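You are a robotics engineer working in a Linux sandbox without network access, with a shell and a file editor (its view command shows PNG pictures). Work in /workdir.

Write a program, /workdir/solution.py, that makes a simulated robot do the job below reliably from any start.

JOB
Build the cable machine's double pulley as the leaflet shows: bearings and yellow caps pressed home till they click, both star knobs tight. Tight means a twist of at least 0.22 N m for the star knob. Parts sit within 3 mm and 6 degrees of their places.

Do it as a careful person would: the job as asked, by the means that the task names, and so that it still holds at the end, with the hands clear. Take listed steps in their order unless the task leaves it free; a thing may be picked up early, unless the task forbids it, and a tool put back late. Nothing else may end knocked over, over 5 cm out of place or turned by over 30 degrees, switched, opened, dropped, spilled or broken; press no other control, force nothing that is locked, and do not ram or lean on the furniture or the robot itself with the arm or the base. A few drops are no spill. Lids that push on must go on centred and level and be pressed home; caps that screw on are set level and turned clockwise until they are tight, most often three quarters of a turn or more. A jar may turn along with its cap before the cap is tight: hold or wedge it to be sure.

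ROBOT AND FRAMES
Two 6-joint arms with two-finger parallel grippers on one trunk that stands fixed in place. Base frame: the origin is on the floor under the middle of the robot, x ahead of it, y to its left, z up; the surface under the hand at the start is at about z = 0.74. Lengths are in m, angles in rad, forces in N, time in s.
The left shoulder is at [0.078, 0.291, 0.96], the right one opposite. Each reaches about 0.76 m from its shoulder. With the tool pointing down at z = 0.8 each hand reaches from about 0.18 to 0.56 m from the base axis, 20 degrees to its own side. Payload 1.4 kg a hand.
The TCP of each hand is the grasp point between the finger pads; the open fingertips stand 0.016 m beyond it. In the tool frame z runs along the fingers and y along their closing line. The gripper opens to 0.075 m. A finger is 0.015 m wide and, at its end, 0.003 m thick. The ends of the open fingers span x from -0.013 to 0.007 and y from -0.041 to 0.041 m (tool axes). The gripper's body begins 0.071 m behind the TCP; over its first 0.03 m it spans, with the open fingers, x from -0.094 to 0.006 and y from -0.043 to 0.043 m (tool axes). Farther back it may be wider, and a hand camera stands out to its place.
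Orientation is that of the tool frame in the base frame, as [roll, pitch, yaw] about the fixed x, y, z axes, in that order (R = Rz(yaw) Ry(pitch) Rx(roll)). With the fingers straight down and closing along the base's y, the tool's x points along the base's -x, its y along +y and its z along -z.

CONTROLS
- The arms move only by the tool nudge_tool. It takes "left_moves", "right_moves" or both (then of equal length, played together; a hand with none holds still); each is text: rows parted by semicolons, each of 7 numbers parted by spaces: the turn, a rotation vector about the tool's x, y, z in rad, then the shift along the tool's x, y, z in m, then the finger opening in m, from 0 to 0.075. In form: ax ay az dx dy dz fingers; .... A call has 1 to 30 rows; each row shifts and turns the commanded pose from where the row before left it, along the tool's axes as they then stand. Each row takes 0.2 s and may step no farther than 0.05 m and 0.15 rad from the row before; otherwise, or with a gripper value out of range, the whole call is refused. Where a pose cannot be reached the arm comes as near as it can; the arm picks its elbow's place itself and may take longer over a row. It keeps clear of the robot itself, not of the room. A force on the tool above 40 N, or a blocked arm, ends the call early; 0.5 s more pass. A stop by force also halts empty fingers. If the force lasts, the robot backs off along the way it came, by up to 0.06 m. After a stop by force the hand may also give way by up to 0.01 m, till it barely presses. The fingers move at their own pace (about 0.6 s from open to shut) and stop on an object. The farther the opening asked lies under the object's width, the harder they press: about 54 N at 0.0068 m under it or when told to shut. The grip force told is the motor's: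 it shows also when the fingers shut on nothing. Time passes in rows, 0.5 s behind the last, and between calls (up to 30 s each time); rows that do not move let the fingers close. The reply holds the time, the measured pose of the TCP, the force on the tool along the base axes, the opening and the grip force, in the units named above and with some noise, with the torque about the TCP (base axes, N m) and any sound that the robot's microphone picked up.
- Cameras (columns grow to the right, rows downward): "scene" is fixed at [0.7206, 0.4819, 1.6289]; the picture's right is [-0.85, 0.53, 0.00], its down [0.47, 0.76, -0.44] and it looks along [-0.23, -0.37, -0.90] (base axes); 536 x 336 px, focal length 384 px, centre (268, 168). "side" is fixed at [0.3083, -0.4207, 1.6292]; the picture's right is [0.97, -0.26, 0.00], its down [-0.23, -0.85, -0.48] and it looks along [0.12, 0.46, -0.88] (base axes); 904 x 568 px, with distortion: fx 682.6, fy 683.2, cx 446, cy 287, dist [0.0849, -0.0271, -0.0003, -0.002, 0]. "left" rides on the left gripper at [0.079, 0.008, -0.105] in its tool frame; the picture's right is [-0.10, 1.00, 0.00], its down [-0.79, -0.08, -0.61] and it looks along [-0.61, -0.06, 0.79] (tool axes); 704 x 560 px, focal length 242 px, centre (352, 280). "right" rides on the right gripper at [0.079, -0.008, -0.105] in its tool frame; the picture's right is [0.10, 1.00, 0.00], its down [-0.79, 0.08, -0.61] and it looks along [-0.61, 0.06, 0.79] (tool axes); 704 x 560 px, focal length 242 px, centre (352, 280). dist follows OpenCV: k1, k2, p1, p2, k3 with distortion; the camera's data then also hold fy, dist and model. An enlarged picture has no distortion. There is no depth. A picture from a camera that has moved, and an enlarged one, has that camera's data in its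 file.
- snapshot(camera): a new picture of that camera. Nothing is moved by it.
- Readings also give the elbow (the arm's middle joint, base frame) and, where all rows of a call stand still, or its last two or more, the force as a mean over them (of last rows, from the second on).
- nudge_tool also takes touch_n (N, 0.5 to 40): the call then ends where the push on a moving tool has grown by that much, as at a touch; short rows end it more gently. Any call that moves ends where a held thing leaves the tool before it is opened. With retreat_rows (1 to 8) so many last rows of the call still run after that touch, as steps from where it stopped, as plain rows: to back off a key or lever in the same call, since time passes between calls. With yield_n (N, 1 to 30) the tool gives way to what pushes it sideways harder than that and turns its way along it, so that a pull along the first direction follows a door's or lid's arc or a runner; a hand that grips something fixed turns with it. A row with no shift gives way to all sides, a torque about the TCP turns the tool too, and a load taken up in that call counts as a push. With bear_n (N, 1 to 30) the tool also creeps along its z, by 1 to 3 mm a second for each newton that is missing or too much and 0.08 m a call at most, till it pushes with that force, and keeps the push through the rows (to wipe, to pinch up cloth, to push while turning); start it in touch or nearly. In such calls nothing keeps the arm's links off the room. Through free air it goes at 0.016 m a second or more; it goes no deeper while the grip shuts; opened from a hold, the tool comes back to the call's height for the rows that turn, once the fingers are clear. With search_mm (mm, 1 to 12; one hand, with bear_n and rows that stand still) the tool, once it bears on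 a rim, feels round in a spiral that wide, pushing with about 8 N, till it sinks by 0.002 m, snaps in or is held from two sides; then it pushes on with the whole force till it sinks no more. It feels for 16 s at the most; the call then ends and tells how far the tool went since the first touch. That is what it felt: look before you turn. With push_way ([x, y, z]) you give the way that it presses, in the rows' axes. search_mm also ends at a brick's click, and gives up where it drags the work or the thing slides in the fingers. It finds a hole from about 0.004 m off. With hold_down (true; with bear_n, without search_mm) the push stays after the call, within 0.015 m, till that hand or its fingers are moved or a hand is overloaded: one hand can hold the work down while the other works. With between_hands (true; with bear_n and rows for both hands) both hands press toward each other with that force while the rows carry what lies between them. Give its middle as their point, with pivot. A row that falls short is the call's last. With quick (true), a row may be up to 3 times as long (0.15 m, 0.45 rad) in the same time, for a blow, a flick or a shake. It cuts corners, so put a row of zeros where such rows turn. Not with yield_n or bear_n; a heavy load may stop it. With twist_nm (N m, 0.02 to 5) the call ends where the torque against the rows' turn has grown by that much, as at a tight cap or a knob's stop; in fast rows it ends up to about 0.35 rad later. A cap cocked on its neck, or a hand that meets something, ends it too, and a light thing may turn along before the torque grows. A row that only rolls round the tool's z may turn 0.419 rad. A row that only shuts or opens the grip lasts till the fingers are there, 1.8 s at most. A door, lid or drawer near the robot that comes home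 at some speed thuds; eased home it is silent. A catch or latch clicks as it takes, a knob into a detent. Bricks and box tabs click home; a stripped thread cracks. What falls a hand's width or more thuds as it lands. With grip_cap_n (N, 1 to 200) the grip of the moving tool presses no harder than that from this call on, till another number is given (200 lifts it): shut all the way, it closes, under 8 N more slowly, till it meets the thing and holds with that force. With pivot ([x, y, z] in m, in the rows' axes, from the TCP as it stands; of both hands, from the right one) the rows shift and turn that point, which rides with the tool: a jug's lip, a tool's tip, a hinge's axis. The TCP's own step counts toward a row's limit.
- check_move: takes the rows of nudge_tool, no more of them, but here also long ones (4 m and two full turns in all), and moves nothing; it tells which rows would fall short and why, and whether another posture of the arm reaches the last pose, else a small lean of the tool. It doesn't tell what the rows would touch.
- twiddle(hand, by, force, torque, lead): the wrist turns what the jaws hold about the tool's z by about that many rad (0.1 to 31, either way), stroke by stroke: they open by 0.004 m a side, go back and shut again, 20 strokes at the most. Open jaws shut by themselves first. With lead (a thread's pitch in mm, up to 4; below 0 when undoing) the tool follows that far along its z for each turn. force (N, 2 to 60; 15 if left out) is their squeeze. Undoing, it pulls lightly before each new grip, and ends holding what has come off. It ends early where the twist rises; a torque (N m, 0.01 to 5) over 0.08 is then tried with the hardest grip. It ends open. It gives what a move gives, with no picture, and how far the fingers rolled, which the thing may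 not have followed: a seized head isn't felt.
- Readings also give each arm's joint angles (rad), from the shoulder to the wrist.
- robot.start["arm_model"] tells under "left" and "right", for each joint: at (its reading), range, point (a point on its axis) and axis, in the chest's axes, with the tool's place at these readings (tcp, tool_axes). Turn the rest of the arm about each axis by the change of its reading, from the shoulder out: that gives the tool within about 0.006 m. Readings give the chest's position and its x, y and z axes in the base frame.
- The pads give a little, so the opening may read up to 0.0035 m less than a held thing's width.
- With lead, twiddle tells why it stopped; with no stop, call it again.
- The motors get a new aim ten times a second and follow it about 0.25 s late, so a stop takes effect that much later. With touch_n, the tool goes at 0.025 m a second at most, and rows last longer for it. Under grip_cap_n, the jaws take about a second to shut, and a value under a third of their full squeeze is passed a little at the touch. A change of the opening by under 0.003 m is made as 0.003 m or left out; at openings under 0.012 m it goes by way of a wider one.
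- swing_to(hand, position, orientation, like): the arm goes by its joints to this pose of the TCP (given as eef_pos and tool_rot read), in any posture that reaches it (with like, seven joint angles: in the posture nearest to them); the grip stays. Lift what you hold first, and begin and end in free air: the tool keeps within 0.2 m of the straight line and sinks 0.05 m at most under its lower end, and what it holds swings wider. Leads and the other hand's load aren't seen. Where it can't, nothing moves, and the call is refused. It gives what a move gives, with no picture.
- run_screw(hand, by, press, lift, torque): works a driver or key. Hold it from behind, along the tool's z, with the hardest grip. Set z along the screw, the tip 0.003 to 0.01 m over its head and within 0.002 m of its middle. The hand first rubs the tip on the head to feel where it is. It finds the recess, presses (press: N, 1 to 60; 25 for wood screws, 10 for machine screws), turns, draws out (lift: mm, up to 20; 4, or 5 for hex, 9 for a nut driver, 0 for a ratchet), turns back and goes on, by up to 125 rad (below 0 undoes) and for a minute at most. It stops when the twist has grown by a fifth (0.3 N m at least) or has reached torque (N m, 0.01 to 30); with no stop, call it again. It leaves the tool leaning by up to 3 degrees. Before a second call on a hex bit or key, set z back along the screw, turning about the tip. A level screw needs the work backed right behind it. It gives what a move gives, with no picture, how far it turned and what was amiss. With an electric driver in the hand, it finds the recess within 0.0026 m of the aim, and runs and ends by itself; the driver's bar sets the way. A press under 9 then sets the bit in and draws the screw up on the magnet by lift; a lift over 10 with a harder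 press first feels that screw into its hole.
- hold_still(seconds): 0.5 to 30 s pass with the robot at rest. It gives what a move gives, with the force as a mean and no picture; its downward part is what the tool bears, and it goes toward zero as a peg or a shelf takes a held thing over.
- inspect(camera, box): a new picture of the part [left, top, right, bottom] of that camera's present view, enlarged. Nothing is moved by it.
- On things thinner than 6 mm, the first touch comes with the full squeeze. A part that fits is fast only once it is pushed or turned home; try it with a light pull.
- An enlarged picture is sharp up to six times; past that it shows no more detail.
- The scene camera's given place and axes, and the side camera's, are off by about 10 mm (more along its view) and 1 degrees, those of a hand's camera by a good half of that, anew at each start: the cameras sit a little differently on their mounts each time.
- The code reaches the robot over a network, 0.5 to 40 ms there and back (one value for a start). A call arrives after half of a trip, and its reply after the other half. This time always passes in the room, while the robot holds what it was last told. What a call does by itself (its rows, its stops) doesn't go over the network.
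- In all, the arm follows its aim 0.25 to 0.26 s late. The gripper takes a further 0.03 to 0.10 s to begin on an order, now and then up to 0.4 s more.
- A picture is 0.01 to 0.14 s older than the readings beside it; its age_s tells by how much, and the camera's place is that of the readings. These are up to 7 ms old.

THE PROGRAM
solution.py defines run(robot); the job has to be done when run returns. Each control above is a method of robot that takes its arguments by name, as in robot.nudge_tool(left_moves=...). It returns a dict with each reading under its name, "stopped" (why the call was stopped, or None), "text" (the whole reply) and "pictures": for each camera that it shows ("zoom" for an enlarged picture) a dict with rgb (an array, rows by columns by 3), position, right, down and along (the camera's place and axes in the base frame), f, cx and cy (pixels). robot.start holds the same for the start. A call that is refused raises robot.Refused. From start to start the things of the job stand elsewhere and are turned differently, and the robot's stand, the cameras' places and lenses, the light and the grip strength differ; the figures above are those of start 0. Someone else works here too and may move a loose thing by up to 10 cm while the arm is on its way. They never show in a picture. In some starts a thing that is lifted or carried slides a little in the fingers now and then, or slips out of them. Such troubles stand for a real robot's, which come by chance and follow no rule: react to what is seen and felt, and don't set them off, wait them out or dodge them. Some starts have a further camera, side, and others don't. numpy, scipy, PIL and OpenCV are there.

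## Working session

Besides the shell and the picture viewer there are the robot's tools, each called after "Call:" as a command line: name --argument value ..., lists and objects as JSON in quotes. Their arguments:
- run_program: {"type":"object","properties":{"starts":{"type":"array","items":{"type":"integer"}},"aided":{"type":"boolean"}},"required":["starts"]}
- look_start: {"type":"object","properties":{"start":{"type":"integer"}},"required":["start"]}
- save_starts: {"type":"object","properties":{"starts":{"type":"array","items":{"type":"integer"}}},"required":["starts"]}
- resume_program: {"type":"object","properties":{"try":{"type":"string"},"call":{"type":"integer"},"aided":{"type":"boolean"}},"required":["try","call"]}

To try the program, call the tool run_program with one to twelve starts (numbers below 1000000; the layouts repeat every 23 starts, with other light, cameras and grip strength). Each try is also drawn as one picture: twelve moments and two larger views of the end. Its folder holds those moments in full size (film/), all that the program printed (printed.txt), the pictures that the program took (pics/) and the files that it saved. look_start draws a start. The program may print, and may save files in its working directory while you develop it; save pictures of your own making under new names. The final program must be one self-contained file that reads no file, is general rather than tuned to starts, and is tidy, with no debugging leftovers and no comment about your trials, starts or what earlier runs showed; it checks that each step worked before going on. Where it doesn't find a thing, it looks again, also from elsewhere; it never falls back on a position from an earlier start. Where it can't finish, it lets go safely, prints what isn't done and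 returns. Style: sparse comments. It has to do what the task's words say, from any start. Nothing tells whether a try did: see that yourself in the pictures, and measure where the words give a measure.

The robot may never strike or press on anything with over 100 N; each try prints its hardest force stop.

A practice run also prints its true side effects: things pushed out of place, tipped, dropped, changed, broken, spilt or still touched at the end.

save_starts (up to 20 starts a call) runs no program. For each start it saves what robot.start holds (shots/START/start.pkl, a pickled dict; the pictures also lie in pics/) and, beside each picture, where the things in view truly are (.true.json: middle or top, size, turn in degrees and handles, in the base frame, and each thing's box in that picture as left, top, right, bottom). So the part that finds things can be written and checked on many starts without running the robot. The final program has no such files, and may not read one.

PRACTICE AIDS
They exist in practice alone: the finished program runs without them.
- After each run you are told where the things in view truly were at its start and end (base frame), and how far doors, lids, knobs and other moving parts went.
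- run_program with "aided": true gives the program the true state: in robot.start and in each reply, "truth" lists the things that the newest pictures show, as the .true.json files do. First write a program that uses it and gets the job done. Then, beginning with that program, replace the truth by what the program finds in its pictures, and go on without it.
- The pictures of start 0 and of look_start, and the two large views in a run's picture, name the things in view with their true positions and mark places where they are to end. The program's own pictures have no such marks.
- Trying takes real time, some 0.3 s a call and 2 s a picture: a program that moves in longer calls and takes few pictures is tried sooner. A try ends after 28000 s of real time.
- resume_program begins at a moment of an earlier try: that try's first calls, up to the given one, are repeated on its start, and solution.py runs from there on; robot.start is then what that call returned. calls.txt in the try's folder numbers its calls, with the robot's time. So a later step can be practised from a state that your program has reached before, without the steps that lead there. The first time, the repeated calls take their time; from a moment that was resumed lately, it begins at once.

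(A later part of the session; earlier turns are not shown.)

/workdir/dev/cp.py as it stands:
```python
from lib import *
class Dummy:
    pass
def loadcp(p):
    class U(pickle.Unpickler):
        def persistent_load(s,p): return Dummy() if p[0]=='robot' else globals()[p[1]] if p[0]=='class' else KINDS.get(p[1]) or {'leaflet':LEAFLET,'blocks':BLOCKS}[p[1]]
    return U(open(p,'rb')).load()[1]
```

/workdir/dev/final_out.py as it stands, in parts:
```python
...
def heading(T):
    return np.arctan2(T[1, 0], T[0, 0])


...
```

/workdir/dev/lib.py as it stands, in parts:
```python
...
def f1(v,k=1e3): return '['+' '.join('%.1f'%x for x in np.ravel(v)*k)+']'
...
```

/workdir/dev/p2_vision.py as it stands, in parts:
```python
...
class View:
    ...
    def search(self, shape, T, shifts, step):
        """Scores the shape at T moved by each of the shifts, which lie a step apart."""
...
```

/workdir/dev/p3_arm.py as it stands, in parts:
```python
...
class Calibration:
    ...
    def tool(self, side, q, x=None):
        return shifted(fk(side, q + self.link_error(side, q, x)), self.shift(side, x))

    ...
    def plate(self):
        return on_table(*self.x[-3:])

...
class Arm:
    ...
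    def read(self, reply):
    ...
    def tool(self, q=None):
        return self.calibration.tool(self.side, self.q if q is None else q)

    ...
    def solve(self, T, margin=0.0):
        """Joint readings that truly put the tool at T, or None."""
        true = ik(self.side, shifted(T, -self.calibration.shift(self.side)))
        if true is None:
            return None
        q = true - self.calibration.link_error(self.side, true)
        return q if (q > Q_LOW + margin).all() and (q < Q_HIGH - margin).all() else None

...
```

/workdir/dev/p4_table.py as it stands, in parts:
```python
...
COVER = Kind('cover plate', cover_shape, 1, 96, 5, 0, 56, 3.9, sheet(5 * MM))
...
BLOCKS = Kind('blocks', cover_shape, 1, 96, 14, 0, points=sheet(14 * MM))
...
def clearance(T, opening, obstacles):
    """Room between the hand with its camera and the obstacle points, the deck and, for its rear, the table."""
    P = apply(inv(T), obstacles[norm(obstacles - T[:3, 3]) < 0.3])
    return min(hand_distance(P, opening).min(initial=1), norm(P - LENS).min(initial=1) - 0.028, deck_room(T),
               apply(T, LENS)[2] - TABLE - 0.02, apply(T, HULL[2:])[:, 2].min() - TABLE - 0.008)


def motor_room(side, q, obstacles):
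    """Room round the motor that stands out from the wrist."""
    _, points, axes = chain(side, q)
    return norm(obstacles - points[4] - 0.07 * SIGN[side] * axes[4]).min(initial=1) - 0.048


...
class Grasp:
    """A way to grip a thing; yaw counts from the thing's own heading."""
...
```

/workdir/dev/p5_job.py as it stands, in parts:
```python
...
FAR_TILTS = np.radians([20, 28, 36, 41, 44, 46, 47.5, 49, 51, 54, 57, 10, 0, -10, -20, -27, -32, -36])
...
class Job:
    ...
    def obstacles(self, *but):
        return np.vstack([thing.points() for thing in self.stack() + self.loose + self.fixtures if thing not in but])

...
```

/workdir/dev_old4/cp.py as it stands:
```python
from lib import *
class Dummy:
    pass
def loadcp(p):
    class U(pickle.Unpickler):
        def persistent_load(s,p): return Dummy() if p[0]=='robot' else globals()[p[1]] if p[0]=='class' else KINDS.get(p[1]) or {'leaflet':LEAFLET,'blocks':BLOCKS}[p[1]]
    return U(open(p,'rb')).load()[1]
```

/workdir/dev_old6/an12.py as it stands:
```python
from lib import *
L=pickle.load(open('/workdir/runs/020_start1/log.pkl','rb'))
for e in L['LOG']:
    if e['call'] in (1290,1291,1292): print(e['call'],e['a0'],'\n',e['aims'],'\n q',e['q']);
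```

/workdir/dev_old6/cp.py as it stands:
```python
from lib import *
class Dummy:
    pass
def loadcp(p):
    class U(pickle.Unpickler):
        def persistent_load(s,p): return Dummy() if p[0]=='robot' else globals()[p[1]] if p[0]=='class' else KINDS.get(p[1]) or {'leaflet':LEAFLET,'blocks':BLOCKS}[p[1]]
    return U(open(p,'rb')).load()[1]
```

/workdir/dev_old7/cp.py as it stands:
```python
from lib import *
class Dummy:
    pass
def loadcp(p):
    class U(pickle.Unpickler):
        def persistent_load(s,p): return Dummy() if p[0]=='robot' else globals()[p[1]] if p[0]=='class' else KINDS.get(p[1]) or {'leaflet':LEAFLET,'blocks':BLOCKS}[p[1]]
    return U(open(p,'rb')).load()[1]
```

```bash
cd /workdir/dev; cat p3_arm.py; cat lib.py; cat t30.py
```

```text
# ---------------------------------------------------------------- calibration

class Calibration:
    """Kalman filter over each arm's joint offsets, sag, camera mount and shift, and the axle plate's place."""
    MEAN = np.r_[0, -8, 0, 0, 0, 0, 0.7, 2.2, 2.4, 4, [0] * 9] * 1e-3
    PRIOR = np.r_[9, 14, 14, 55, 35, 45, 0.8, 1.3, 1.6, 2.5, [7] * 3, 3.8, 3.8, 7, [1.3] * 3] * 1e-3
    PLAY = np.array([2.5, 1.5, 1.5, 2.0, 3.0, 3.5]) * 1e-3
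    # With the hand straight ahead at mid reach, the offsets turn the tool but hardly shift it.
    MID_REACH = np.array([0, 0.42, 1.85, 0.87, np.pi / 2, 0])

    def __init__(self):
        self.x = np.r_[self.MEAN, self.MEAN, 0, 0, 0]
        self.P = np.diag(np.r_[self.PRIOR, self.PRIOR, 1, 1, 1] ** 2)
        self.shifts = {side: self.shift(side, self.x) for side in SIGN}

    def of(self, side, x):
        return (self.x if x is None else x)[:-3].reshape(2, -1)[list(SIGN).index(side)]

    def link_error(self, side, q, x=None):
        x, load = self.of(side, x), gravity_load(side, q)
        return x[:6] + np.r_[0, x[6:10] * [load[1], load[2], np.tanh(load[3] / 0.2), np.tanh(load[4] / 0.1)], 0]

    def shift(self, side, x=None):
        if x is None:
            return self.shifts[side]
        q = self.MID_REACH
        return (fk(side, q) - fk(side, q + self.link_error(side, q, x)))[:3, 3] + self.of(side, x)[16:]

    def tool(self, side, q, x=None):
        return shifted(fk(side, q + self.link_error(side, q, x)), self.shift(side, x))

    def mount(self, side, x=None):
        return nominal_mount(side) @ changed(pose(), self.of(side, x)[10:16])

    def camera(self, side, q, x=None):
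        return self.tool(side, q, x) @ self.mount(side, x)

    def plate(self):
        return on_table(*self.x[-3:])

    def plate_moved(self, T, shift, angle):
        self.x[-3:] = T[0, 3], T[1, 3], heading(T)
        self.P[-3:, -3:] += np.diag([shift, shift, angle]) ** 2

    def update(self, residual, noise):
        x = self.x.copy()
        for _ in range(3):
            r = residual(x)
            H = np.array([residual(x + 1e-5 * e) - r for e in np.eye(len(x))]).T / 1e-5
            gain = self.P @ H.T @ np.linalg.inv(H @ self.P @ H.T + noise)
            x = self.x - gain @ (r + H @ (self.x - x))
        keep = np.eye(len(x)) - gain @ H
        self.x, self.P = x, keep @ self.P @ keep.T + gain @ noise @ gain.T
        self.shifts = {side: self.shift(side, x) for side in SIGN}

    def see_fingers(self, side, view, match):
        seen = inv(view.T) @ match.T
        self.update(lambda x: change(view.T @ inv(self.mount(side, x)), view.T @ seen),
                    np.linalg.inv(match.information + np.eye(6)) + np.diag([4e-3] * 3 + [1e-4] * 3) ** 2)

    def see_plate(self, side, q, view, match):
        seen = inv(view.T) @ match.T
        J = jacobian(side, q, apply(inv(self.tool(side, q)), match.T[:3, 3])) * self.PLAY
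        self.update(lambda x: change(self.camera(side, q, x) @ seen, on_table(*x[-3:])),
                    np.linalg.inv(match.information + np.eye(6)) + J @ J.T + np.diag([1e-3] * 3 + [3e-4] * 3) ** 2)


# ---------------------------------------------------------------- arms

STIFFNESS = np.array([80.0, 80.0, 80.0, 10.0, 10.0, 10.0])
FRICTION_BAND = np.array([9, 27, 17, 22, 19, 14]) * 1e-3
BREAKAWAY = np.array([12, 32, 23, 25, 19, 15]) * 1e-3
SHOULDER_ONLY = np.eye(6)[1]
OPEN = 0.075


class Stopped(Failed):
    """A move ended early."""


class Arm:
    """One arm, driven by its joints so that their friction can be allowed for."""

    def __init__(self, robot, side, calibration):
        self.robot, self.side, self.calibration = robot, side, calibration
        self.band = {1: FRICTION_BAND.copy(), -1: FRICTION_BAND.copy()}
        self.breakaway = {1: BREAKAWAY.copy(), -1: BREAKAWAY.copy()}
        self.clicks, self.calibrated, self.aim_known, self.torques = 0, False, False, []
        self.read(robot.start)
        self.aim, self.opening = self.q.copy(), OPEN
        self.load, self.in_hand, self.held_width, self.weight = None, None, None, 0.0

    def read(self, reply):
        q = np.delete(np.array(reply[self.side + '_joint angles'], float), 2)
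        told = pose(Rotation.from_euler('xyz', reply[self.side + '_tool_rot']).as_matrix(), reply[self.side + '_eef_pos'])
        weight = 1 / np.array([7e-4] * 3 + [1e-4] * 3)
        J = jacobian(self.side, q) * weight[:, None]
        self.q = q + np.linalg.solve(J.T @ J + np.eye(6) / 6e-4 ** 2, J.T @ (weight * change(told, fk(self.side, q))))
        self.width = reply[self.side + '_gripper_width']
        self.grip = reply[self.side + '_grasp_force']
        self.wrench = np.r_[reply[self.side + '_ft_torque'], reply[self.side + '_wrist_force']]
        self.text = reply['text']
        self.clicks += any('snap' in line or 'click' in line for line in self.text.split('\n') if line.startswith('heard'))

    def tool(self, q=None):
        return self.calibration.tool(self.side, self.q if q is None else q)

    def holds(self):
        return abs(self.width - self.held_width) < 0.003

    def solve(self, T, margin=0.0):
        """Joint readings that truly put the tool at T, or None."""
        true = ik(self.side, shifted(T, -self.calibration.shift(self.side)))
        if true is None:
            return None
        q = true - self.calibration.link_error(self.side, true)
        return q if (q > Q_LOW + margin).all() and (q < Q_HIGH - margin).all() else None

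    def need(self, T):
        q = self.solve(T)
        if q is None:
            raise Failed(f'the {self.side} arm does not reach')
        return q

    def effort(self, q, force):
        """How far the aim must lie beyond q for the fingertips to exert a force."""
        return jacobian(self.side, q, TIP)[3:].T @ force / STIFFNESS

    def drag(self, q):
        """Each joint's friction at q against that at mid reach: the shoulder's grows with its load."""
        return 1 + SHOULDER_ONLY * 0.08 * (abs(gravity_load(self.side, q)[1]) + 0.4 * self.weight - 7.5)

    def rest(self, q, way=0):
        """The aim in the middle of the friction band round q, or at its edge for joints that move."""
        lead = (self.band[1] - self.band[-1]) / 2 + way * (self.band[1] + self.band[-1]) / 2
        return q + lead * self.drag(q) + self.effort(q, self.weight * UP)

    def swing(self, q):
        """Moves by an absolute command, after which the aim is known for sure."""
        T = fk(self.side, q)
        self.read(self.robot.swing_to(hand=self.side, position=T[:3, 3].tolist(), like=np.insert(q, 2, 0).tolist(),
                                      orientation=Rotation.from_matrix(T[:3, :3]).as_euler('xyz').tolist()))
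        self.aim, self.aim_known = q.copy(), True

    def play(self, aims, openings=None, **options):
        """Sends joint aims, one a row."""
        rows, before = [], fk(self.side, self.aim)
        for i, aim in enumerate(aims):
            aim = np.clip(aim, Q_LOW - 0.055, Q_HIGH + 0.055)
            T = fk(self.side, aim)
            d = change(T, before)
            parts = int(max(1, np.ceil(norm(d[:3]) / 0.145), np.ceil(norm(d[3:]) / 0.048)))
            opening = self.opening if openings is None else openings[i]
            for _ in range(parts):
                R = before[:3, :3].T
                rows.append((np.r_[R @ d[:3] / parts, R @ d[3:] / parts, np.clip(opening, 0, OPEN)], aim))
                before = changed(before, d / parts)
        for i in range(0, len(rows), 30):
            batch = rows[i:i + 30]
            moves = '; '.join(' '.join(f'{v:.7f}' for v in row) for row, _ in batch)
            reply = self.robot.nudge_tool(**{self.side + '_moves': moves}, **options)
            self.read(reply)
            self.aim, self.opening = batch[-1][1], batch[-1][0][6]
            if reply['stopped'] or 'out of reach' in reply['text']:
                self.aim, self.aim_known = self.q.copy(), False
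                raise Stopped(reply['stopped'] or f'the {self.side} arm does not reach')

    def leading(self, path):
        """Aims for a list of joint readings that lead each joint by its friction, and each joint's last way."""
        way, turning_point, aims = np.zeros(6), self.q, []
        for q in path:
            moving = np.abs(q - turning_point) > 0.002
            way = np.where(moving, np.sign(q - turning_point), way)
            turning_point = np.where(moving, q, turning_point)
            aims.append(self.rest(q, way))
        return aims, way

    def follow(self, path, opening=None, free=True):
        """Runs along a list of joint readings; in free air, learns the friction from where it ends."""
        aims, way = self.leading(path)
        last_stretch = path[-1] - np.vstack([self.q, path])[-min(4, len(path) + 1)]
        aims += [aims[-1]] * 2 + [self.rest(path[-1])]
        self.play(aims, None if opening is None else [opening] * len(aims))
        if free and self.weight < 2:
            for j in np.flatnonzero(last_stretch * way > 0.012):
                band = self.band[int(way[j])]
                short = np.clip(way[j] * (path[-1][j] - self.q[j]), -0.01, 0.01)
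                band[j] = np.clip(band[j] + 0.4 * short, 0.3 * FRICTION_BAND[j], 2 * FRICTION_BAND[j])

    def straight(self, T, step=0.012, since=None):
        """Joint readings along the straight line to T."""
        since = self.tool() if since is None else since
        d = change(T, since)
        n = int(max(1, np.ceil(norm(d[3:]) / step), np.ceil(norm(d[:3]) / (8 * step))))
        between = [self.solve(changed(since, d * k / n)) for k in range(1, n)]
        return [q for q in between if q is not None] + [self.need(T)]

    def pulse(self, dq):
        """Shifts joints by less than they slip: a short kick past the friction, then back to its middle."""
        before, way = self.q, np.sign(dq)
        push = np.where(way > 0, self.breakaway[1], self.breakaway[-1]) * self.drag(before) + 1.3 * np.abs(dq)
        kick = np.where(way == 0, self.rest(before), before + way * push + self.effort(before, self.weight * UP))
        self.play([kick, kick, self.rest(before + dq)])
        moved = (self.q - before) * way
        for j in np.flatnonzero(way):
            breakaway = self.breakaway[int(way[j])]
            short = max(0.004, abs(dq[j])) if moved[j] < 0.0007 else 0.7 * (abs(dq[j]) - moved[j])
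            breakaway[j] = np.clip(breakaway[j] + np.clip(short, -0.005, 0.005), 0.4 * BREAKAWAY[j], 1.8 * BREAKAWAY[j])

    def poised(self, T, gap):
        """The joint readings from which the shoulder alone lowers the tool by gap to T."""
        q = self.need(T)
        return q + SHOULDER_ONLY * gap / jacobian(self.side, q, TIP)[5, 1]

    def miss(self, T, point, gap):
        """How far a point of the tool is from being poised over T (sideways, in height, in heading), and its Jacobian."""
        J = jacobian(self.side, self.q, point)
        skew = np.eye(6)[[3, 4, 5, 2]]
        skew[:2, 5] = -J[3:5, 1] / J[5, 1]
        return skew @ change(T @ pose(p=point), self.tool() @ pose(p=point)) + [0, 0, gap, 0], skew @ J

    def coarseness(self):
        """How much less finely than usual the arm moves as it nears full stretch."""
        return np.clip(1 + 6 * (0.95 - self.q[2]), 1, 2.5)

    def landed(self, before):
        """Whether the elbow has given way to the shoulder since these joint readings, as when the tool rests on something."""
        rise = jacobian(self.side, self.q, TIP)[5] * (self.q - before)
        return rise[1] < 0 and rise[2] > 0.6 * MM and abs(rise.sum()) < 0.6 * MM

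    def trim(self, T, point, gap, sideways, upward, heading_error=1.0):
        """Poises a point of the tool over its place at T, within these tolerances; tells whether it is still in free air."""
        coarse, free = self.coarseness(), True
        gap += (coarse - 1) * upward
        far_off = np.array([6, 14, 8, 18, 18, 14]) * 1e-3 * coarse ** np.array([0, 2, 2, 2, 0, 0])
        for attempt in range(14):
            miss, J = self.miss(T, point, gap)
            astray = norm(miss[:2]) > sideways
            wrong = np.array([astray, astray, free and abs(miss[2]) > coarse * upward, abs(miss[3]) > heading_error])
            dq = self.poised(T, gap) - self.q
            if attempt < 3 and (np.abs(dq) > far_off).any():
                dq[np.abs(dq) < 0.003] = 0
            elif not wrong.any():
                break
            else:
                wrong[:2] |= wrong[3]
                joints, dq = np.array([3, 4, 1, 5])[wrong], np.zeros(6)
                dq[joints] = np.linalg.solve(J[wrong][:, joints], miss[wrong])
                dq[:5] *= np.abs(dq[:5]) * norm(J[:3, :5].T) > 0.5 * sideways
            before = self.q
            self.pulse(dq)
            free &= not (dq[1] > 0 == dq[2] and self.landed(before))
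        return free

    def dip(self, height):
        """Lowers the fingertips by the shoulder alone, which keeps them on a known arc."""
        dq = SHOULDER_ONLY * -height / jacobian(self.side, self.q, TIP)[5, 1]
        self.follow([self.q + dq * k for k in (0.35, 0.7, 1.0)], free=False)

    def feel(self, depth, sway, swivel=0.0):
        """Bears down lightly by the shoulder while the wrist circles, so that the chamfers guide the load."""
        effort = self.effort(self.q, -UP * STIFFNESS[1] * depth / jacobian(self.side, self.q, TIP)[5, 1] ** 2)
        goal = self.rest(self.q, SHOULDER_ONLY) + effort
        reach = (self.band[1] + self.band[-1]) / 2 + np.array([0, 0, 0, sway, 1.3 * sway, swivel])
        circle = [goal + reach * [0, 0, 0, np.cos(a), np.sin(a), np.cos(a / 2) * (swivel > 0)] for a in np.arange(16) * np.pi / 4]
        self.play([goal] + circle + [goal, goal, self.rest(self.q) + SHOULDER_ONLY * effort])

    def bear(self, force):
        """Presses the fingertips, already in touch, straight down."""
        effort = self.effort(self.q, -force * UP)
        goal = self.rest(self.q, np.clip(effort / 0.015, -1, 1)) + effort
        self.play(list(np.linspace(self.aim, goal, 7)[1:]) + [goal] * 2)

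    def relax(self):
        self.play(list(np.linspace(self.aim, self.rest(self.q), 2 + int(np.abs(self.aim - self.q).max() / 0.04))[1:]))

    def set_opening(self, opening):
        steps = list(np.linspace(self.opening, opening, 2 + int(abs(opening - self.opening) / 0.005))[1:]) + [opening] * 2
        self.play([self.aim] * len(steps), steps)

    def look(self, at=None, zoom=1.0):
        """A picture from the hand camera, enlarged round a point."""
        view = photograph(self.robot, self.side, self.calibration.camera(self.side, self.q), at, zoom)
        view.hand = self.tool(), self.width
        return view
import pickle,glob,json,sys,time
for _f in ('p1_core','p2_vision','p3_arm','p4_table','p5_job'):
    import os
    if os.path.exists(f'/workdir/dev/{_f}.py'): exec(compile(open(f'/workdir/dev/{_f}.py').read(),_f,'exec'))
np.set_printoptions(precision=4,suppress=True,linewidth=170)
def draw(v,shape,T,name=None,crop=False,im=None):
    im=np.ascontiguousarray(v.rgb[:,:,::-1]).copy() if im is None else im
    P,u,n,c=v.edges(shape,T)
    if len(P):
        at,s=v.peaks(u,n,c,3);ok=((s>.3)&(np.abs(at)<max(1,.0002*v.scale(T[:3,3])))).any(1)
        for p,w in zip(u,ok): cv2.circle(im,tuple(np.int32(p*16)),14,(0,255,0) if w else (255,0,255),-1,cv2.LINE_AA,4)
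        if crop:
            c=u.mean(0);r=int(np.abs(u-c).max()*1.3)+5;im=cv2.getRectSubPix(im,(2*r,2*r),tuple(c))
    if name: cv2.imwrite(name,im)
    return im
def f1(v,k=1e3): return '['+' '.join('%.1f'%x for x in np.ravel(v)*k)+']'
VERB=[0]
def log(*a):
    if VERB[0]: print(*a)
KINDS={k.name:k for k in(SPACER,SHEAVE,BEARING,SLEEVE,KNOB,CAP,COVER,PLATE)}
def pic(run,n,L=None):
    L=L or pickle.load(open(f'/workdir/runs/{run}/log.pkl','rb'))
    p=L['PICS'][n];return View(dict(rgb=cv2.imread(f'/workdir/runs/{run}/v{n:03d}.jpg')[:,:,::-1],f=p['f'],cx=p['centre'][0]+.5,cy=p['centre'][1]+.5),p['T']),p
from cp import *
job=loadcp('/workdir/runs/028_start212/cp0311.pkl')
def pick(g): print('pick',g.thing.kind.name,g.thing.T[:2,3],g.arm.side,np.degrees([g.yaw,g.tilt]))
job.pick=pick;job.put_down=lambda a,T:print('put',T[:3,3]);job.look_closely=lambda t:None
th=[t for t in job.loose if t.kind is BEARING][0]
t=time.time();job.bring(th,job.arms[:1]);print(time.time()-t)
for p in ([.71,.3],[.70,.31],[.69,.29],[.68,.32]):
    th.T[:2,3]=p
    t=time.time()
    try: job.bring(th,job.arms[:1])
    except Failed as e: print(e)
    print(time.time()-t)
job.loose=[t for t in job.loose if not (t.kind is SLEEVE and abs(t.T[0,3]-.624)<.01)]
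for p in ([.71,.3],[.70,.285],[.69,.29]):
    th.T[:2,3]=p
    t=time.time()
    try: job.bring(th,job.arms[:1])
    except Failed as e: print(e)
    print(time.time()-t)
```

```bash
cd /workdir/dev; grep -n "FAILED\|PICK cover\|PUT\|cover" ../runs/030_start320/out.txt | cut -c1-200 | head -60; ls ../runs/030_start320/*.pkl | tail -12
```

```text
40:37/8 PUT axle plate [415.0 -25.0 740.0] -2.0943951023931957
202:306/69 FAILED the spacer is not where it was ['mount', 'fetch', 'bring', 'carry', 'pick', 'measure', 'see_thing']
232:336/74 PUT spacer [490.0 300.0 740.0] 0.0
262:385/85 PUT spacer [490.0 350.0 740.0] -7.355670365078129e-18
335:537/111 PUT sleeve [465.0 150.0 740.0] 0.34906585039886595
358:581/118 PICK cover plate left yaw -1 tilt 28 [603.4 79.9 754.0]
359:584/119 thing cover plate q 0.85 n 217 [2.6 -11.5 -3.7 -4.9 -3.1 2.8] [598.5 76.7 756.8]
360:586/120 thing cover plate q 0.82 n 203 [-0.6 7.4 11.7 4.3 4.6 -3.7] [602.7 81.3 753.1]
361:588/121 thing cover plate q 0.82 n 204 [0.1 -0.7 -4.2 -1.8 -1.9 0.4] [601.0 79.4 753.5]
362:590/122 thing cover plate q 0.81 n 194 [-0.9 0.8 2.5 1.4 1.1 -0.1] [602.4 80.4 753.4]
363:592/123 thing cover plate q 0.81 n 202 [0.8 -0.5 0.0 0.0 0.2 -0.5] [602.4 80.6 752.9]
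367:595/123 PUT cover plate [465.0 150.0 740.0] -2.748893571891069
369:596/123 FAILED stopped in row 4 (left hand): the held thing left the tool; the commanded pose is now the measured one ['mount', 'fetch', 'bring', 'carry', 'put_down', 'travel', 'cross', 'lift', 'f
386:611/125 FAILED there is no way to move the cover plate ['mount', 'fetch', 'bring', 'carry']
403:625/127 FAILED there is no way to move the cover plate ['mount', 'fetch', 'bring', 'carry']
420:639/129 FAILED there is no way to move the cover plate ['mount', 'fetch', 'bring', 'carry']
437:653/131 FAILED there is no way to move the cover plate ['mount', 'fetch', 'bring', 'carry']
454:667/133 FAILED there is no way to move the cover plate ['mount', 'fetch', 'bring', 'carry']
471:681/135 FAILED there is no way to move the cover plate ['mount', 'fetch', 'bring', 'carry']
488:695/137 FAILED there is no way to move the cover plate ['mount', 'fetch', 'bring', 'carry']
../runs/030_start320/cp0443.pkl
../runs/030_start320/cp0489.pkl
../runs/030_start320/cp0517.pkl
../runs/030_start320/cp0581.pkl
../runs/030_start320/cp0611.pkl
../runs/030_start320/cp0625.pkl
../runs/030_start320/cp0639.pkl
../runs/030_start320/cp0653.pkl
../runs/030_start320/cp0667.pkl
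../runs/030_start320/cp0681.pkl
../runs/030_start320/cp0695.pkl
../runs/030_start320/log.pkl
```

```bash
cd /workdir/dev; sed -n 363,404p ../runs/030_start320/out.txt | cut -c1-200; cat > t34.py <<'E'
from cp import *
job=loadcp('/workdir/runs/030_start320/cp0625.pkl')
th=[t for t in job.loose if t.kind is COVER][0]
print(th.T[:3,3],np.degrees(heading(th.T)),th.propped,[ (t.kind.name,t.T[:2,3]) for t in job.loose+job.fixtures],job.plate.T[:3,3],np.degrees(heading(job.plate.T)))
obst=job.obstacles(th,*[o for o in job.fixtures if o.kind is BLOCKS])
for arm in job.arms:
  for yaw in np.radians([0,90,180,270]):
    for tilt in sorted(FAR_TILTS):
        g=Grasp(arm,th,yaw,tilt)
        low,high=g.tool(0),g.tool(.035)
        q=arm.solve(low,.05)
        if q is None: continue
        print(arm.side,'%.0f %.0f'%(np.degrees(yaw),np.degrees(tilt)),'q2 %.2f'%q[2],arm.solve(high,.02) is not None,f1([clearance(low,g.width,obst),clearance(low,g.gape,obst),clearance(high,g.gape,obst),motor_room(arm.side,q,obst)]))
E
python3 t34.py
```

```text
592/123 thing cover plate q 0.81 n 202 [0.8 -0.5 0.0 0.0 0.2 -0.5] [602.4 80.6 752.9]
593/123 short [0.4]
593/123 at [0.3 -2.8 1.4]
595/123 grip w 69.8 f 52
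595/123 PUT cover plate [465.0 150.0 740.0] -2.748893571891069
596/123    ! stopped in row 4 (left hand): the held thing left the tool; the commanded pose is now the measured one
596/123 FAILED stopped in row 4 (left hand): the held thing left the tool; the commanded pose is now the measured one ['mount', 'fetch', 'bring', 'carry', 'put_down', 'travel', 'cross', 'lift', 'follo
608/124    slab [659.9 713.1] r 0.32 q 0.20 n 70
608/124    slab [661.7 -23.4] r 0.12 q 0.16 n 62
608/124    slab [411.6 -23.1] r 0.12 q 0.70 n 269
608/124    slab [681.0 133.6] r 0.11 q 0.14 n 58
611/125 plate right q 0.70 n 249 [-3.1 -0.9 7.9 5.3 1.4 -0.2]
611/125    slab [604.4 61.8] r 0.33 q 0.63 n 161
611/125    slab [668.2 681.0] r 0.32 q 0.11 n 27
611/125    slab [742.9 -83.4] r 0.16 q 0.19 n 41
611/125    slab [771.5 83.1] r 0.14 q 0.19 n 47
611/125    cand cap [639.3 -91.1] r 0.50 q 0.86 n 78
611/125    cand cap [557.3 -171.1] r 0.50 q 0.71 n 65
611/125    cand cap [448.8 -310.9] r 0.49 q 0.63 n 58
611/125    cand star knob [278.3 -32.8] r 0.66 q 0.70 n 78
611/125    cand star knob [487.2 -238.5] r 0.50 q 0.72 n 79
611/125 SURVEY 0 {}
611/125 CHECKPOINT 11 sim 989 real 1154 cpu 68
611/125 FAILED there is no way to move the cover plate ['mount', 'fetch', 'bring', 'carry']
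622/126    slab [663.9 715.8] r 0.31 q 0.19 n 67
622/126    slab [661.8 -23.4] r 0.12 q 0.15 n 61
622/126    slab [411.5 -23.2] r 0.12 q 0.71 n 272
622/126    slab [680.8 137.7] r 0.11 q 0.18 n 72
625/127 plate right q 0.66 n 235 [-1.9 -1.3 9.0 4.9 2.1 0.1]
625/127    slab [604.4 61.9] r 0.33 q 0.63 n 161
625/127    slab [669.1 681.9] r 0.31 q 0.10 n 26
625/127    slab [742.7 -83.0] r 0.16 q 0.20 n 43
625/127    slab [771.5 83.2] r 0.14 q 0.20 n 48
625/127    cand cap [557.2 -171.2] r 0.50 q 0.72 n 66
625/127    cand cap [639.3 -91.1] r 0.50 q 0.86 n 78
625/127    cand cap [448.7 -310.9] r 0.49 q 0.63 n 58
625/127    cand star knob [278.3 -32.8] r 0.65 q 0.69 n 77
625/127    cand star knob [487.2 -238.5] r 0.50 q 0.72 n 79
625/127 SURVEY 0 {}
625/127 CHECKPOINT 11 sim 1011 real 1203 cpu 85
625/127 FAILED there is no way to move the cover plate ['mount', 'fetch', 'bring', 'carry']
636/128    slab [658.8 716.2] r 0.32 q 0.19 n 64
[0.6033 0.0625 0.754 ] -91.16547207934552 True [('cover plate', array([0.6033, 0.0625])), ('cap', array([ 0.6394, -0.0911])), ('cap', array([ 0.5572, -0.1712])), ('cap', array([ 0.4488, -0.311 ])), ('star knob', array([ 0.2782, -0.0328])), ('star knob', array([ 0.487 , -0.2387])), ('leaflet', array([0.7208, 0.0702])), ('blocks', array([0.6024, 0.0806]))] [ 0.4156 -0.021   0.7401] -120.37202874254105
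left 90 28 q2 0.50 False [12.6 12.6 45.5 152.5]
left 90 36 q2 0.97 True [-5.6 -5.6 26.3 172.0]
left 90 41 q2 1.15 True [-13.8 -13.8 14.3 160.0]
left 90 44 q2 1.24 True [-15.0 -15.0 7.2 152.7]
left 90 46 q2 1.29 True [-16.0 -16.0 2.4 147.6]
left 90 48 q2 1.33 True [-18.2 -18.2 -1.0 143.9]
left 90 49 q2 1.36 True [-19.3 -19.3 -4.3 140.0]
left 90 51 q2 1.41 True [-19.3 -19.3 -8.5 134.9]
left 90 54 q2 1.47 True [-19.3 -19.3 -13.5 127.0]
left 90 57 q2 1.52 True [-18.9 -18.9 -15.4 119.1]
right 90 41 q2 0.48 False [-13.8 -13.8 14.3 162.8]
right 90 44 q2 0.69 True [-15.0 -15.0 7.2 156.6]
right 90 46 q2 0.78 True [-16.0 -16.0 2.4 152.5]
right 90 48 q2 0.84 True [-18.2 -18.2 -1.0 149.4]
right 90 49 q2 0.90 True [-19.3 -19.3 -4.3 146.2]
right 90 51 q2 0.96 True [-19.3 -19.3 -8.5 142.0]
right 90 54 q2 1.05 True [-19.3 -19.3 -13.5 135.6]
right 90 57 q2 1.12 True [-18.9 -18.9 -15.4 129.0]
```

```bash
cd /workdir/dev; for s in 281 304; do echo == $s; grep -n -A9 "PICK bearing .* tilt -" ../runs/030_start$s/out.txt | cut -c1-170 | head -50; done; cat an12.py; sed -n 1,60p p1_core.py
```

```text
== 281
200:252/56 PICK bearing left yaw -45 tilt -32 [215.5 339.5 740.0]
201-256/57 thing bearing q 0.67 n 88 [-0.0 0.0 -83.9 -0.1 -2.7 -8.1] [215.3 336.8 731.9]
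202-258/58 thing bearing q 0.61 n 80 [0.1 -0.1 -53.9 0.8 -0.2 4.9] [216.2 336.6 736.8]
203-260/59 thing bearing q 0.65 n 86 [-0.2 0.1 -72.9 -0.5 -0.6 -2.2] [215.6 336.0 734.6]
204-280/59 short [13.7]
205-281/59 short [20.5]
206-281/59 at [0.2 5.3 25.8]
207-283/59 grip w 24.1 f 0
208-284/59 FAILED the bearing is not between the fingers ['mount', 'fetch', 'bring', 'carry', 'pick', 'grip']
209-296/60    slab [517.2 455.6] r 0.80 q 0.31 n 128
--
238:305/62 PICK bearing left yaw -45 tilt -32 [215.6 336.0 740.0]
239-308/63 thing bearing q 0.67 n 88 [-0.0 0.1 0.0 -0.4 0.7 -5.0] [215.3 336.7 735.0]
240-310/64 thing bearing q 0.58 n 77 [0.1 -0.0 -0.0 0.9 -0.6 2.2] [216.2 336.1 737.2]
241-331/64 short [5.5]
242-332/64 short [5.4]
243-332/64 at [-0.2 3.8 10.7]
244-334/64 grip w 28.8 f 32
245-334/64 PUT bearing [490.0 275.0 740.0] -0.6981317007977321
246-338/64 down [485.5 274.9 737.5] w 28.8
247-341/64 PICK bearing left yaw 5 tilt 16 [485.5 274.9 740.0]
== 304
205:287/62 PICK bearing left yaw -45 tilt -32 [215.9 339.9 740.0]
206-291/63 thing bearing q 0.64 n 85 [-0.1 0.1 44.6 -0.1 -4.9 -5.7] [215.9 335.0 734.3]
207-293/64 thing bearing q 0.60 n 79 [0.1 -0.0 -0.0 0.7 0.2 2.6] [216.6 335.1 736.9]
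208-309/64 short [7.7]
209-310/64 short [10.4]
210-310/64 at [5.2 4.6 15.7]
211-312/64 grip w 24.0 f 0
212-313/64 FAILED the bearing is not between the fingers ['mount', 'fetch', 'bring', 'carry', 'pick', 'grip']
213-325/65    slab [507.9 454.4] r 0.78 q 0.23 n 99
214-325/65    slab [407.4 372.4] r 0.22 q 0.79 n 337
--
236:334/67 PICK bearing left yaw -45 tilt -32 [216.6 335.1 740.0]
237-337/68 thing bearing q 0.64 n 84 [-0.0 0.1 84.6 1.1 7.1 -1.6] [217.8 342.3 738.4]
238-339/69 thing bearing q 0.62 n 82 [0.0 0.0 -0.0 0.2 -0.0 -2.0] [217.9 342.3 736.4]
239-361/69 short [17.4]
240-362/69 short [24.9]
241-362/69 at [5.3 5.9 30.2]
242-364/69 grip w 23.7 f 0
243-365/69 FAILED the bearing is not between the fingers ['mount', 'fetch', 'bring', 'carry', 'pick', 'grip']
244-377/70    slab [507.9 454.3] r 0.77 q 0.22 n 96
245-377/70    slab [407.4 372.4] r 0.22 q 0.78 n 334
--
267:386/72 PICK bearing left yaw -45 tilt -27 [217.9 342.3 740.0]
268-389/73 thing bearing q 0.63 n 83 [-0.1 0.1 92.7 0.0 0.3 -0.9] [218.0 342.5 739.1]
269-391/74 thing bearing q 0.59 n 78 [0.2 0.2 -4.0 0.5 -0.0 -2.2] [218.5 342.5 736.9]
270-411/74 short [5.6]
271-412/74 short [5.5]
272-412/74 at [-0.2 4.4 10.0]
273-414/74 grip w 28.5 f 33
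274-414/74 PUT bearing [390.0 575.0 740.0] 2.792526803190927
275-419/74 down [388.5 573.2 737.1] w 28.5
276-422/74 PICK bearing left yaw 55 tilt 16 [388.5 573.2 740.0]
from lib import *
L=pickle.load(open(f'/workdir/runs/{sys.argv[1]}/log.pkl','rb'))
for e in L['LOG']:
    if int(sys.argv[2])<=e['call']<=int(sys.argv[3]): print(e['call'],e['by'][:6],np.round((e['q']-e['q0'])*1e3).astype(int),'tip',f1(apply(e['tool'],TIP)),np.round(e['wrench'][3:]).astype(int));last=e
print(last['q'])
"""Builds the cable machine's double pulley with two soft arms and their hand cameras."""
from collections import Counter
from contextlib import suppress
from itertools import product

import cv2
import numpy as np
from scipy.spatial import cKDTree
from scipy.spatial.transform import Rotation

MM = 0.001
TABLE = 0.74
UP = np.array([0.0, 0.0, 1.0])


class Failed(Exception):
    """A step did not work."""


class Unseen(Failed):
    """A thing is not where it is looked for."""


# ---------------------------------------------------------------- geometry

def rx(a):
    c, s = np.cos(a), np.sin(a)
    return np.array([[1, 0, 0], [0, c, -s], [0, s, c]])


def ry(a):
    c, s = np.cos(a), np.sin(a)
    return np.array([[c, 0, s], [0, 1, 0], [-s, 0, c]])


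def rz(a):
    c, s = np.cos(a), np.sin(a)
    return np.array([[c, -s, 0], [s, c, 0], [0, 0, 1]])


def turn(w):
    return Rotation.from_rotvec(w).as_matrix()


def rotvec(R):
    return Rotation.from_matrix(R).as_rotvec()


def pose(R=np.eye(3), p=(0, 0, 0)):
    T = np.eye(4)
    T[:3, :3], T[:3, 3] = R, p
    return T


def inv(T):
    return pose(T[:3, :3].T, -T[:3, :3].T @ T[:3, 3])


def apply(T, points):
    return np.asarray(points) @ T[:3, :3].T + T[:3, 3]
```

```bash
cd /workdir/dev; cp -r /workdir/dev /workdir/dev_old8; cat ed.py; grep -n "def along_ray" -A12 p2_vision.py; grep -n "^TIP" p*.py; cat > st13.py <<'E'
import glob,re,numpy as np
out=[]
for f in glob.glob('/workdir/runs/02[89]*/out.txt')+glob.glob('/workdir/runs/03*/out.txt'):
    L=open(f).read().split('\n')
    for i,l in enumerate(L):
        if ' PICK ' in l:
            for m in L[i+1:i+9]:
                if ' thing ' in m:
                    q=float(re.search(r'q (\S+)',m)[1]);v=np.array(re.findall(r'\[(.*?)\]',m)[0].split(),float)
                    if q>=.55: out.append((np.hypot(*v[3:5]),f.split('/')[-2],l[:70]))
                    break
out.sort();print(len(out),np.percentile([o[0] for o in out],[50,90,95,99]))
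for o in out[-16:]:print('%.0f'%o[0],*o[1:])
E
python3 st13.py
```

```text
def sub(f,a,b,n=1):
    s=open(f).read(); assert s.count(a)>=1,(f,a); s=s.replace(a,b) if n==0 else s.replace(a,b,n); open(f,'w').write(s)
def between(f,a,b,new):
    s=open(f).read(); i=s.index(a); j=s.index(b,i) if b else len(s); open(f,'w').write(s[:i]+new+s[j:])
193:    def along_ray(self, p, height):
194-        """The point at a height above the table that this camera sees at the same pixel as p."""
195-        eye = self.T[:3, 3]
196-        return eye + (p - eye) * (TABLE + height - eye[2]) / (p[2] - eye[2])
197-
198-    def level(self, T, height=0.0):
199-        """T slid along its line of sight till it lies flat at a height above the table."""
200-        return on_table(*self.along_ray(T[:3, 3], height)[:2], heading(T), height)
201-
202-    def scale(self, p):
203-        """Pixels to a metre at p."""
204-        return self.f / max(apply(inv(self.T), p)[2], 0.03)
205-
p1_core.py:174:TIP = np.array([0.006, 0.0, 0.016])Traceback (most recent call last):
  File "/workdir/dev/st13.py", line 9, in <module>
    q=float(re.search(r'q (\S+)',m)[1]);v=np.array(re.findall(r'\[(.*?)\]',m)[0].split(),float)
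            ~~~~~~~~~~~~~~~~~~~~~~~^^^
TypeError: 'NoneType' object is not subscriptable
```

```bash
cd /workdir/dev; sed -i "s/if ' thing ' in m:/if re.match(r'\\\\S+ thing ',m):/" st13.py; python3 st13.py
```

```text
744 [ 2.18860209  5.96623755  8.6649175  36.46965102]
13 028_start211 356/66 PICK spacer left yaw 45 tilt 20 [320.2 308.9 740.0]
14 028_start211 449/84 PICK sleeve right yaw 0 tilt 20 [554.5 -260.9 740.0]
14 028_start228 519/102 PICK sleeve right yaw 30 tilt 54 [675.2 14.9 742.4]
16 028_start211 226/44 PICK bearing left yaw 15 tilt 20 [579.2 394.1 740.0]
19 028_start211 285/55 PICK bearing left yaw 15 tilt 36 [655.5 437.9 740.0]
21 029_start258 518/106 PICK cover plate left yaw -40 tilt 27 [537.8 473.0 754.0]
22 028_start211 192/37 PICK sheave left yaw 30 tilt 20 [345.8 462.7 740.0]
36 030_start281 536/98 PICK sleeve left yaw 0 tilt 27 [625.3 309.0 740.0]
37 030_start304 573/106 PICK sleeve left yaw 0 tilt 27 [625.1 308.7 740.0]
37 030_start281 571/104 PICK sleeve left yaw 0 tilt 27 [625.3 309.0 740.0]
37 029_start258 439/93 PICK sleeve left yaw 0 tilt 36 [654.2 288.1 740.0]
38 029_start235 469/96 PICK sleeve left yaw 0 tilt 27 [624.6 308.4 740.0]
39 029_start258 401/84 PICK sleeve left yaw 0 tilt 27 [623.8 310.4 740.0]
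39 029_start235 503/105 PICK sleeve left yaw 0 tilt 36 [655.2 286.0 740.0]
40 030_start304 603/114 PICK sleeve left yaw 0 tilt 36 [655.7 286.0 740.0]
49 030_start304 155/32 PICK spacer left yaw 75 tilt 20 [134.5 689.1 740.0]
```

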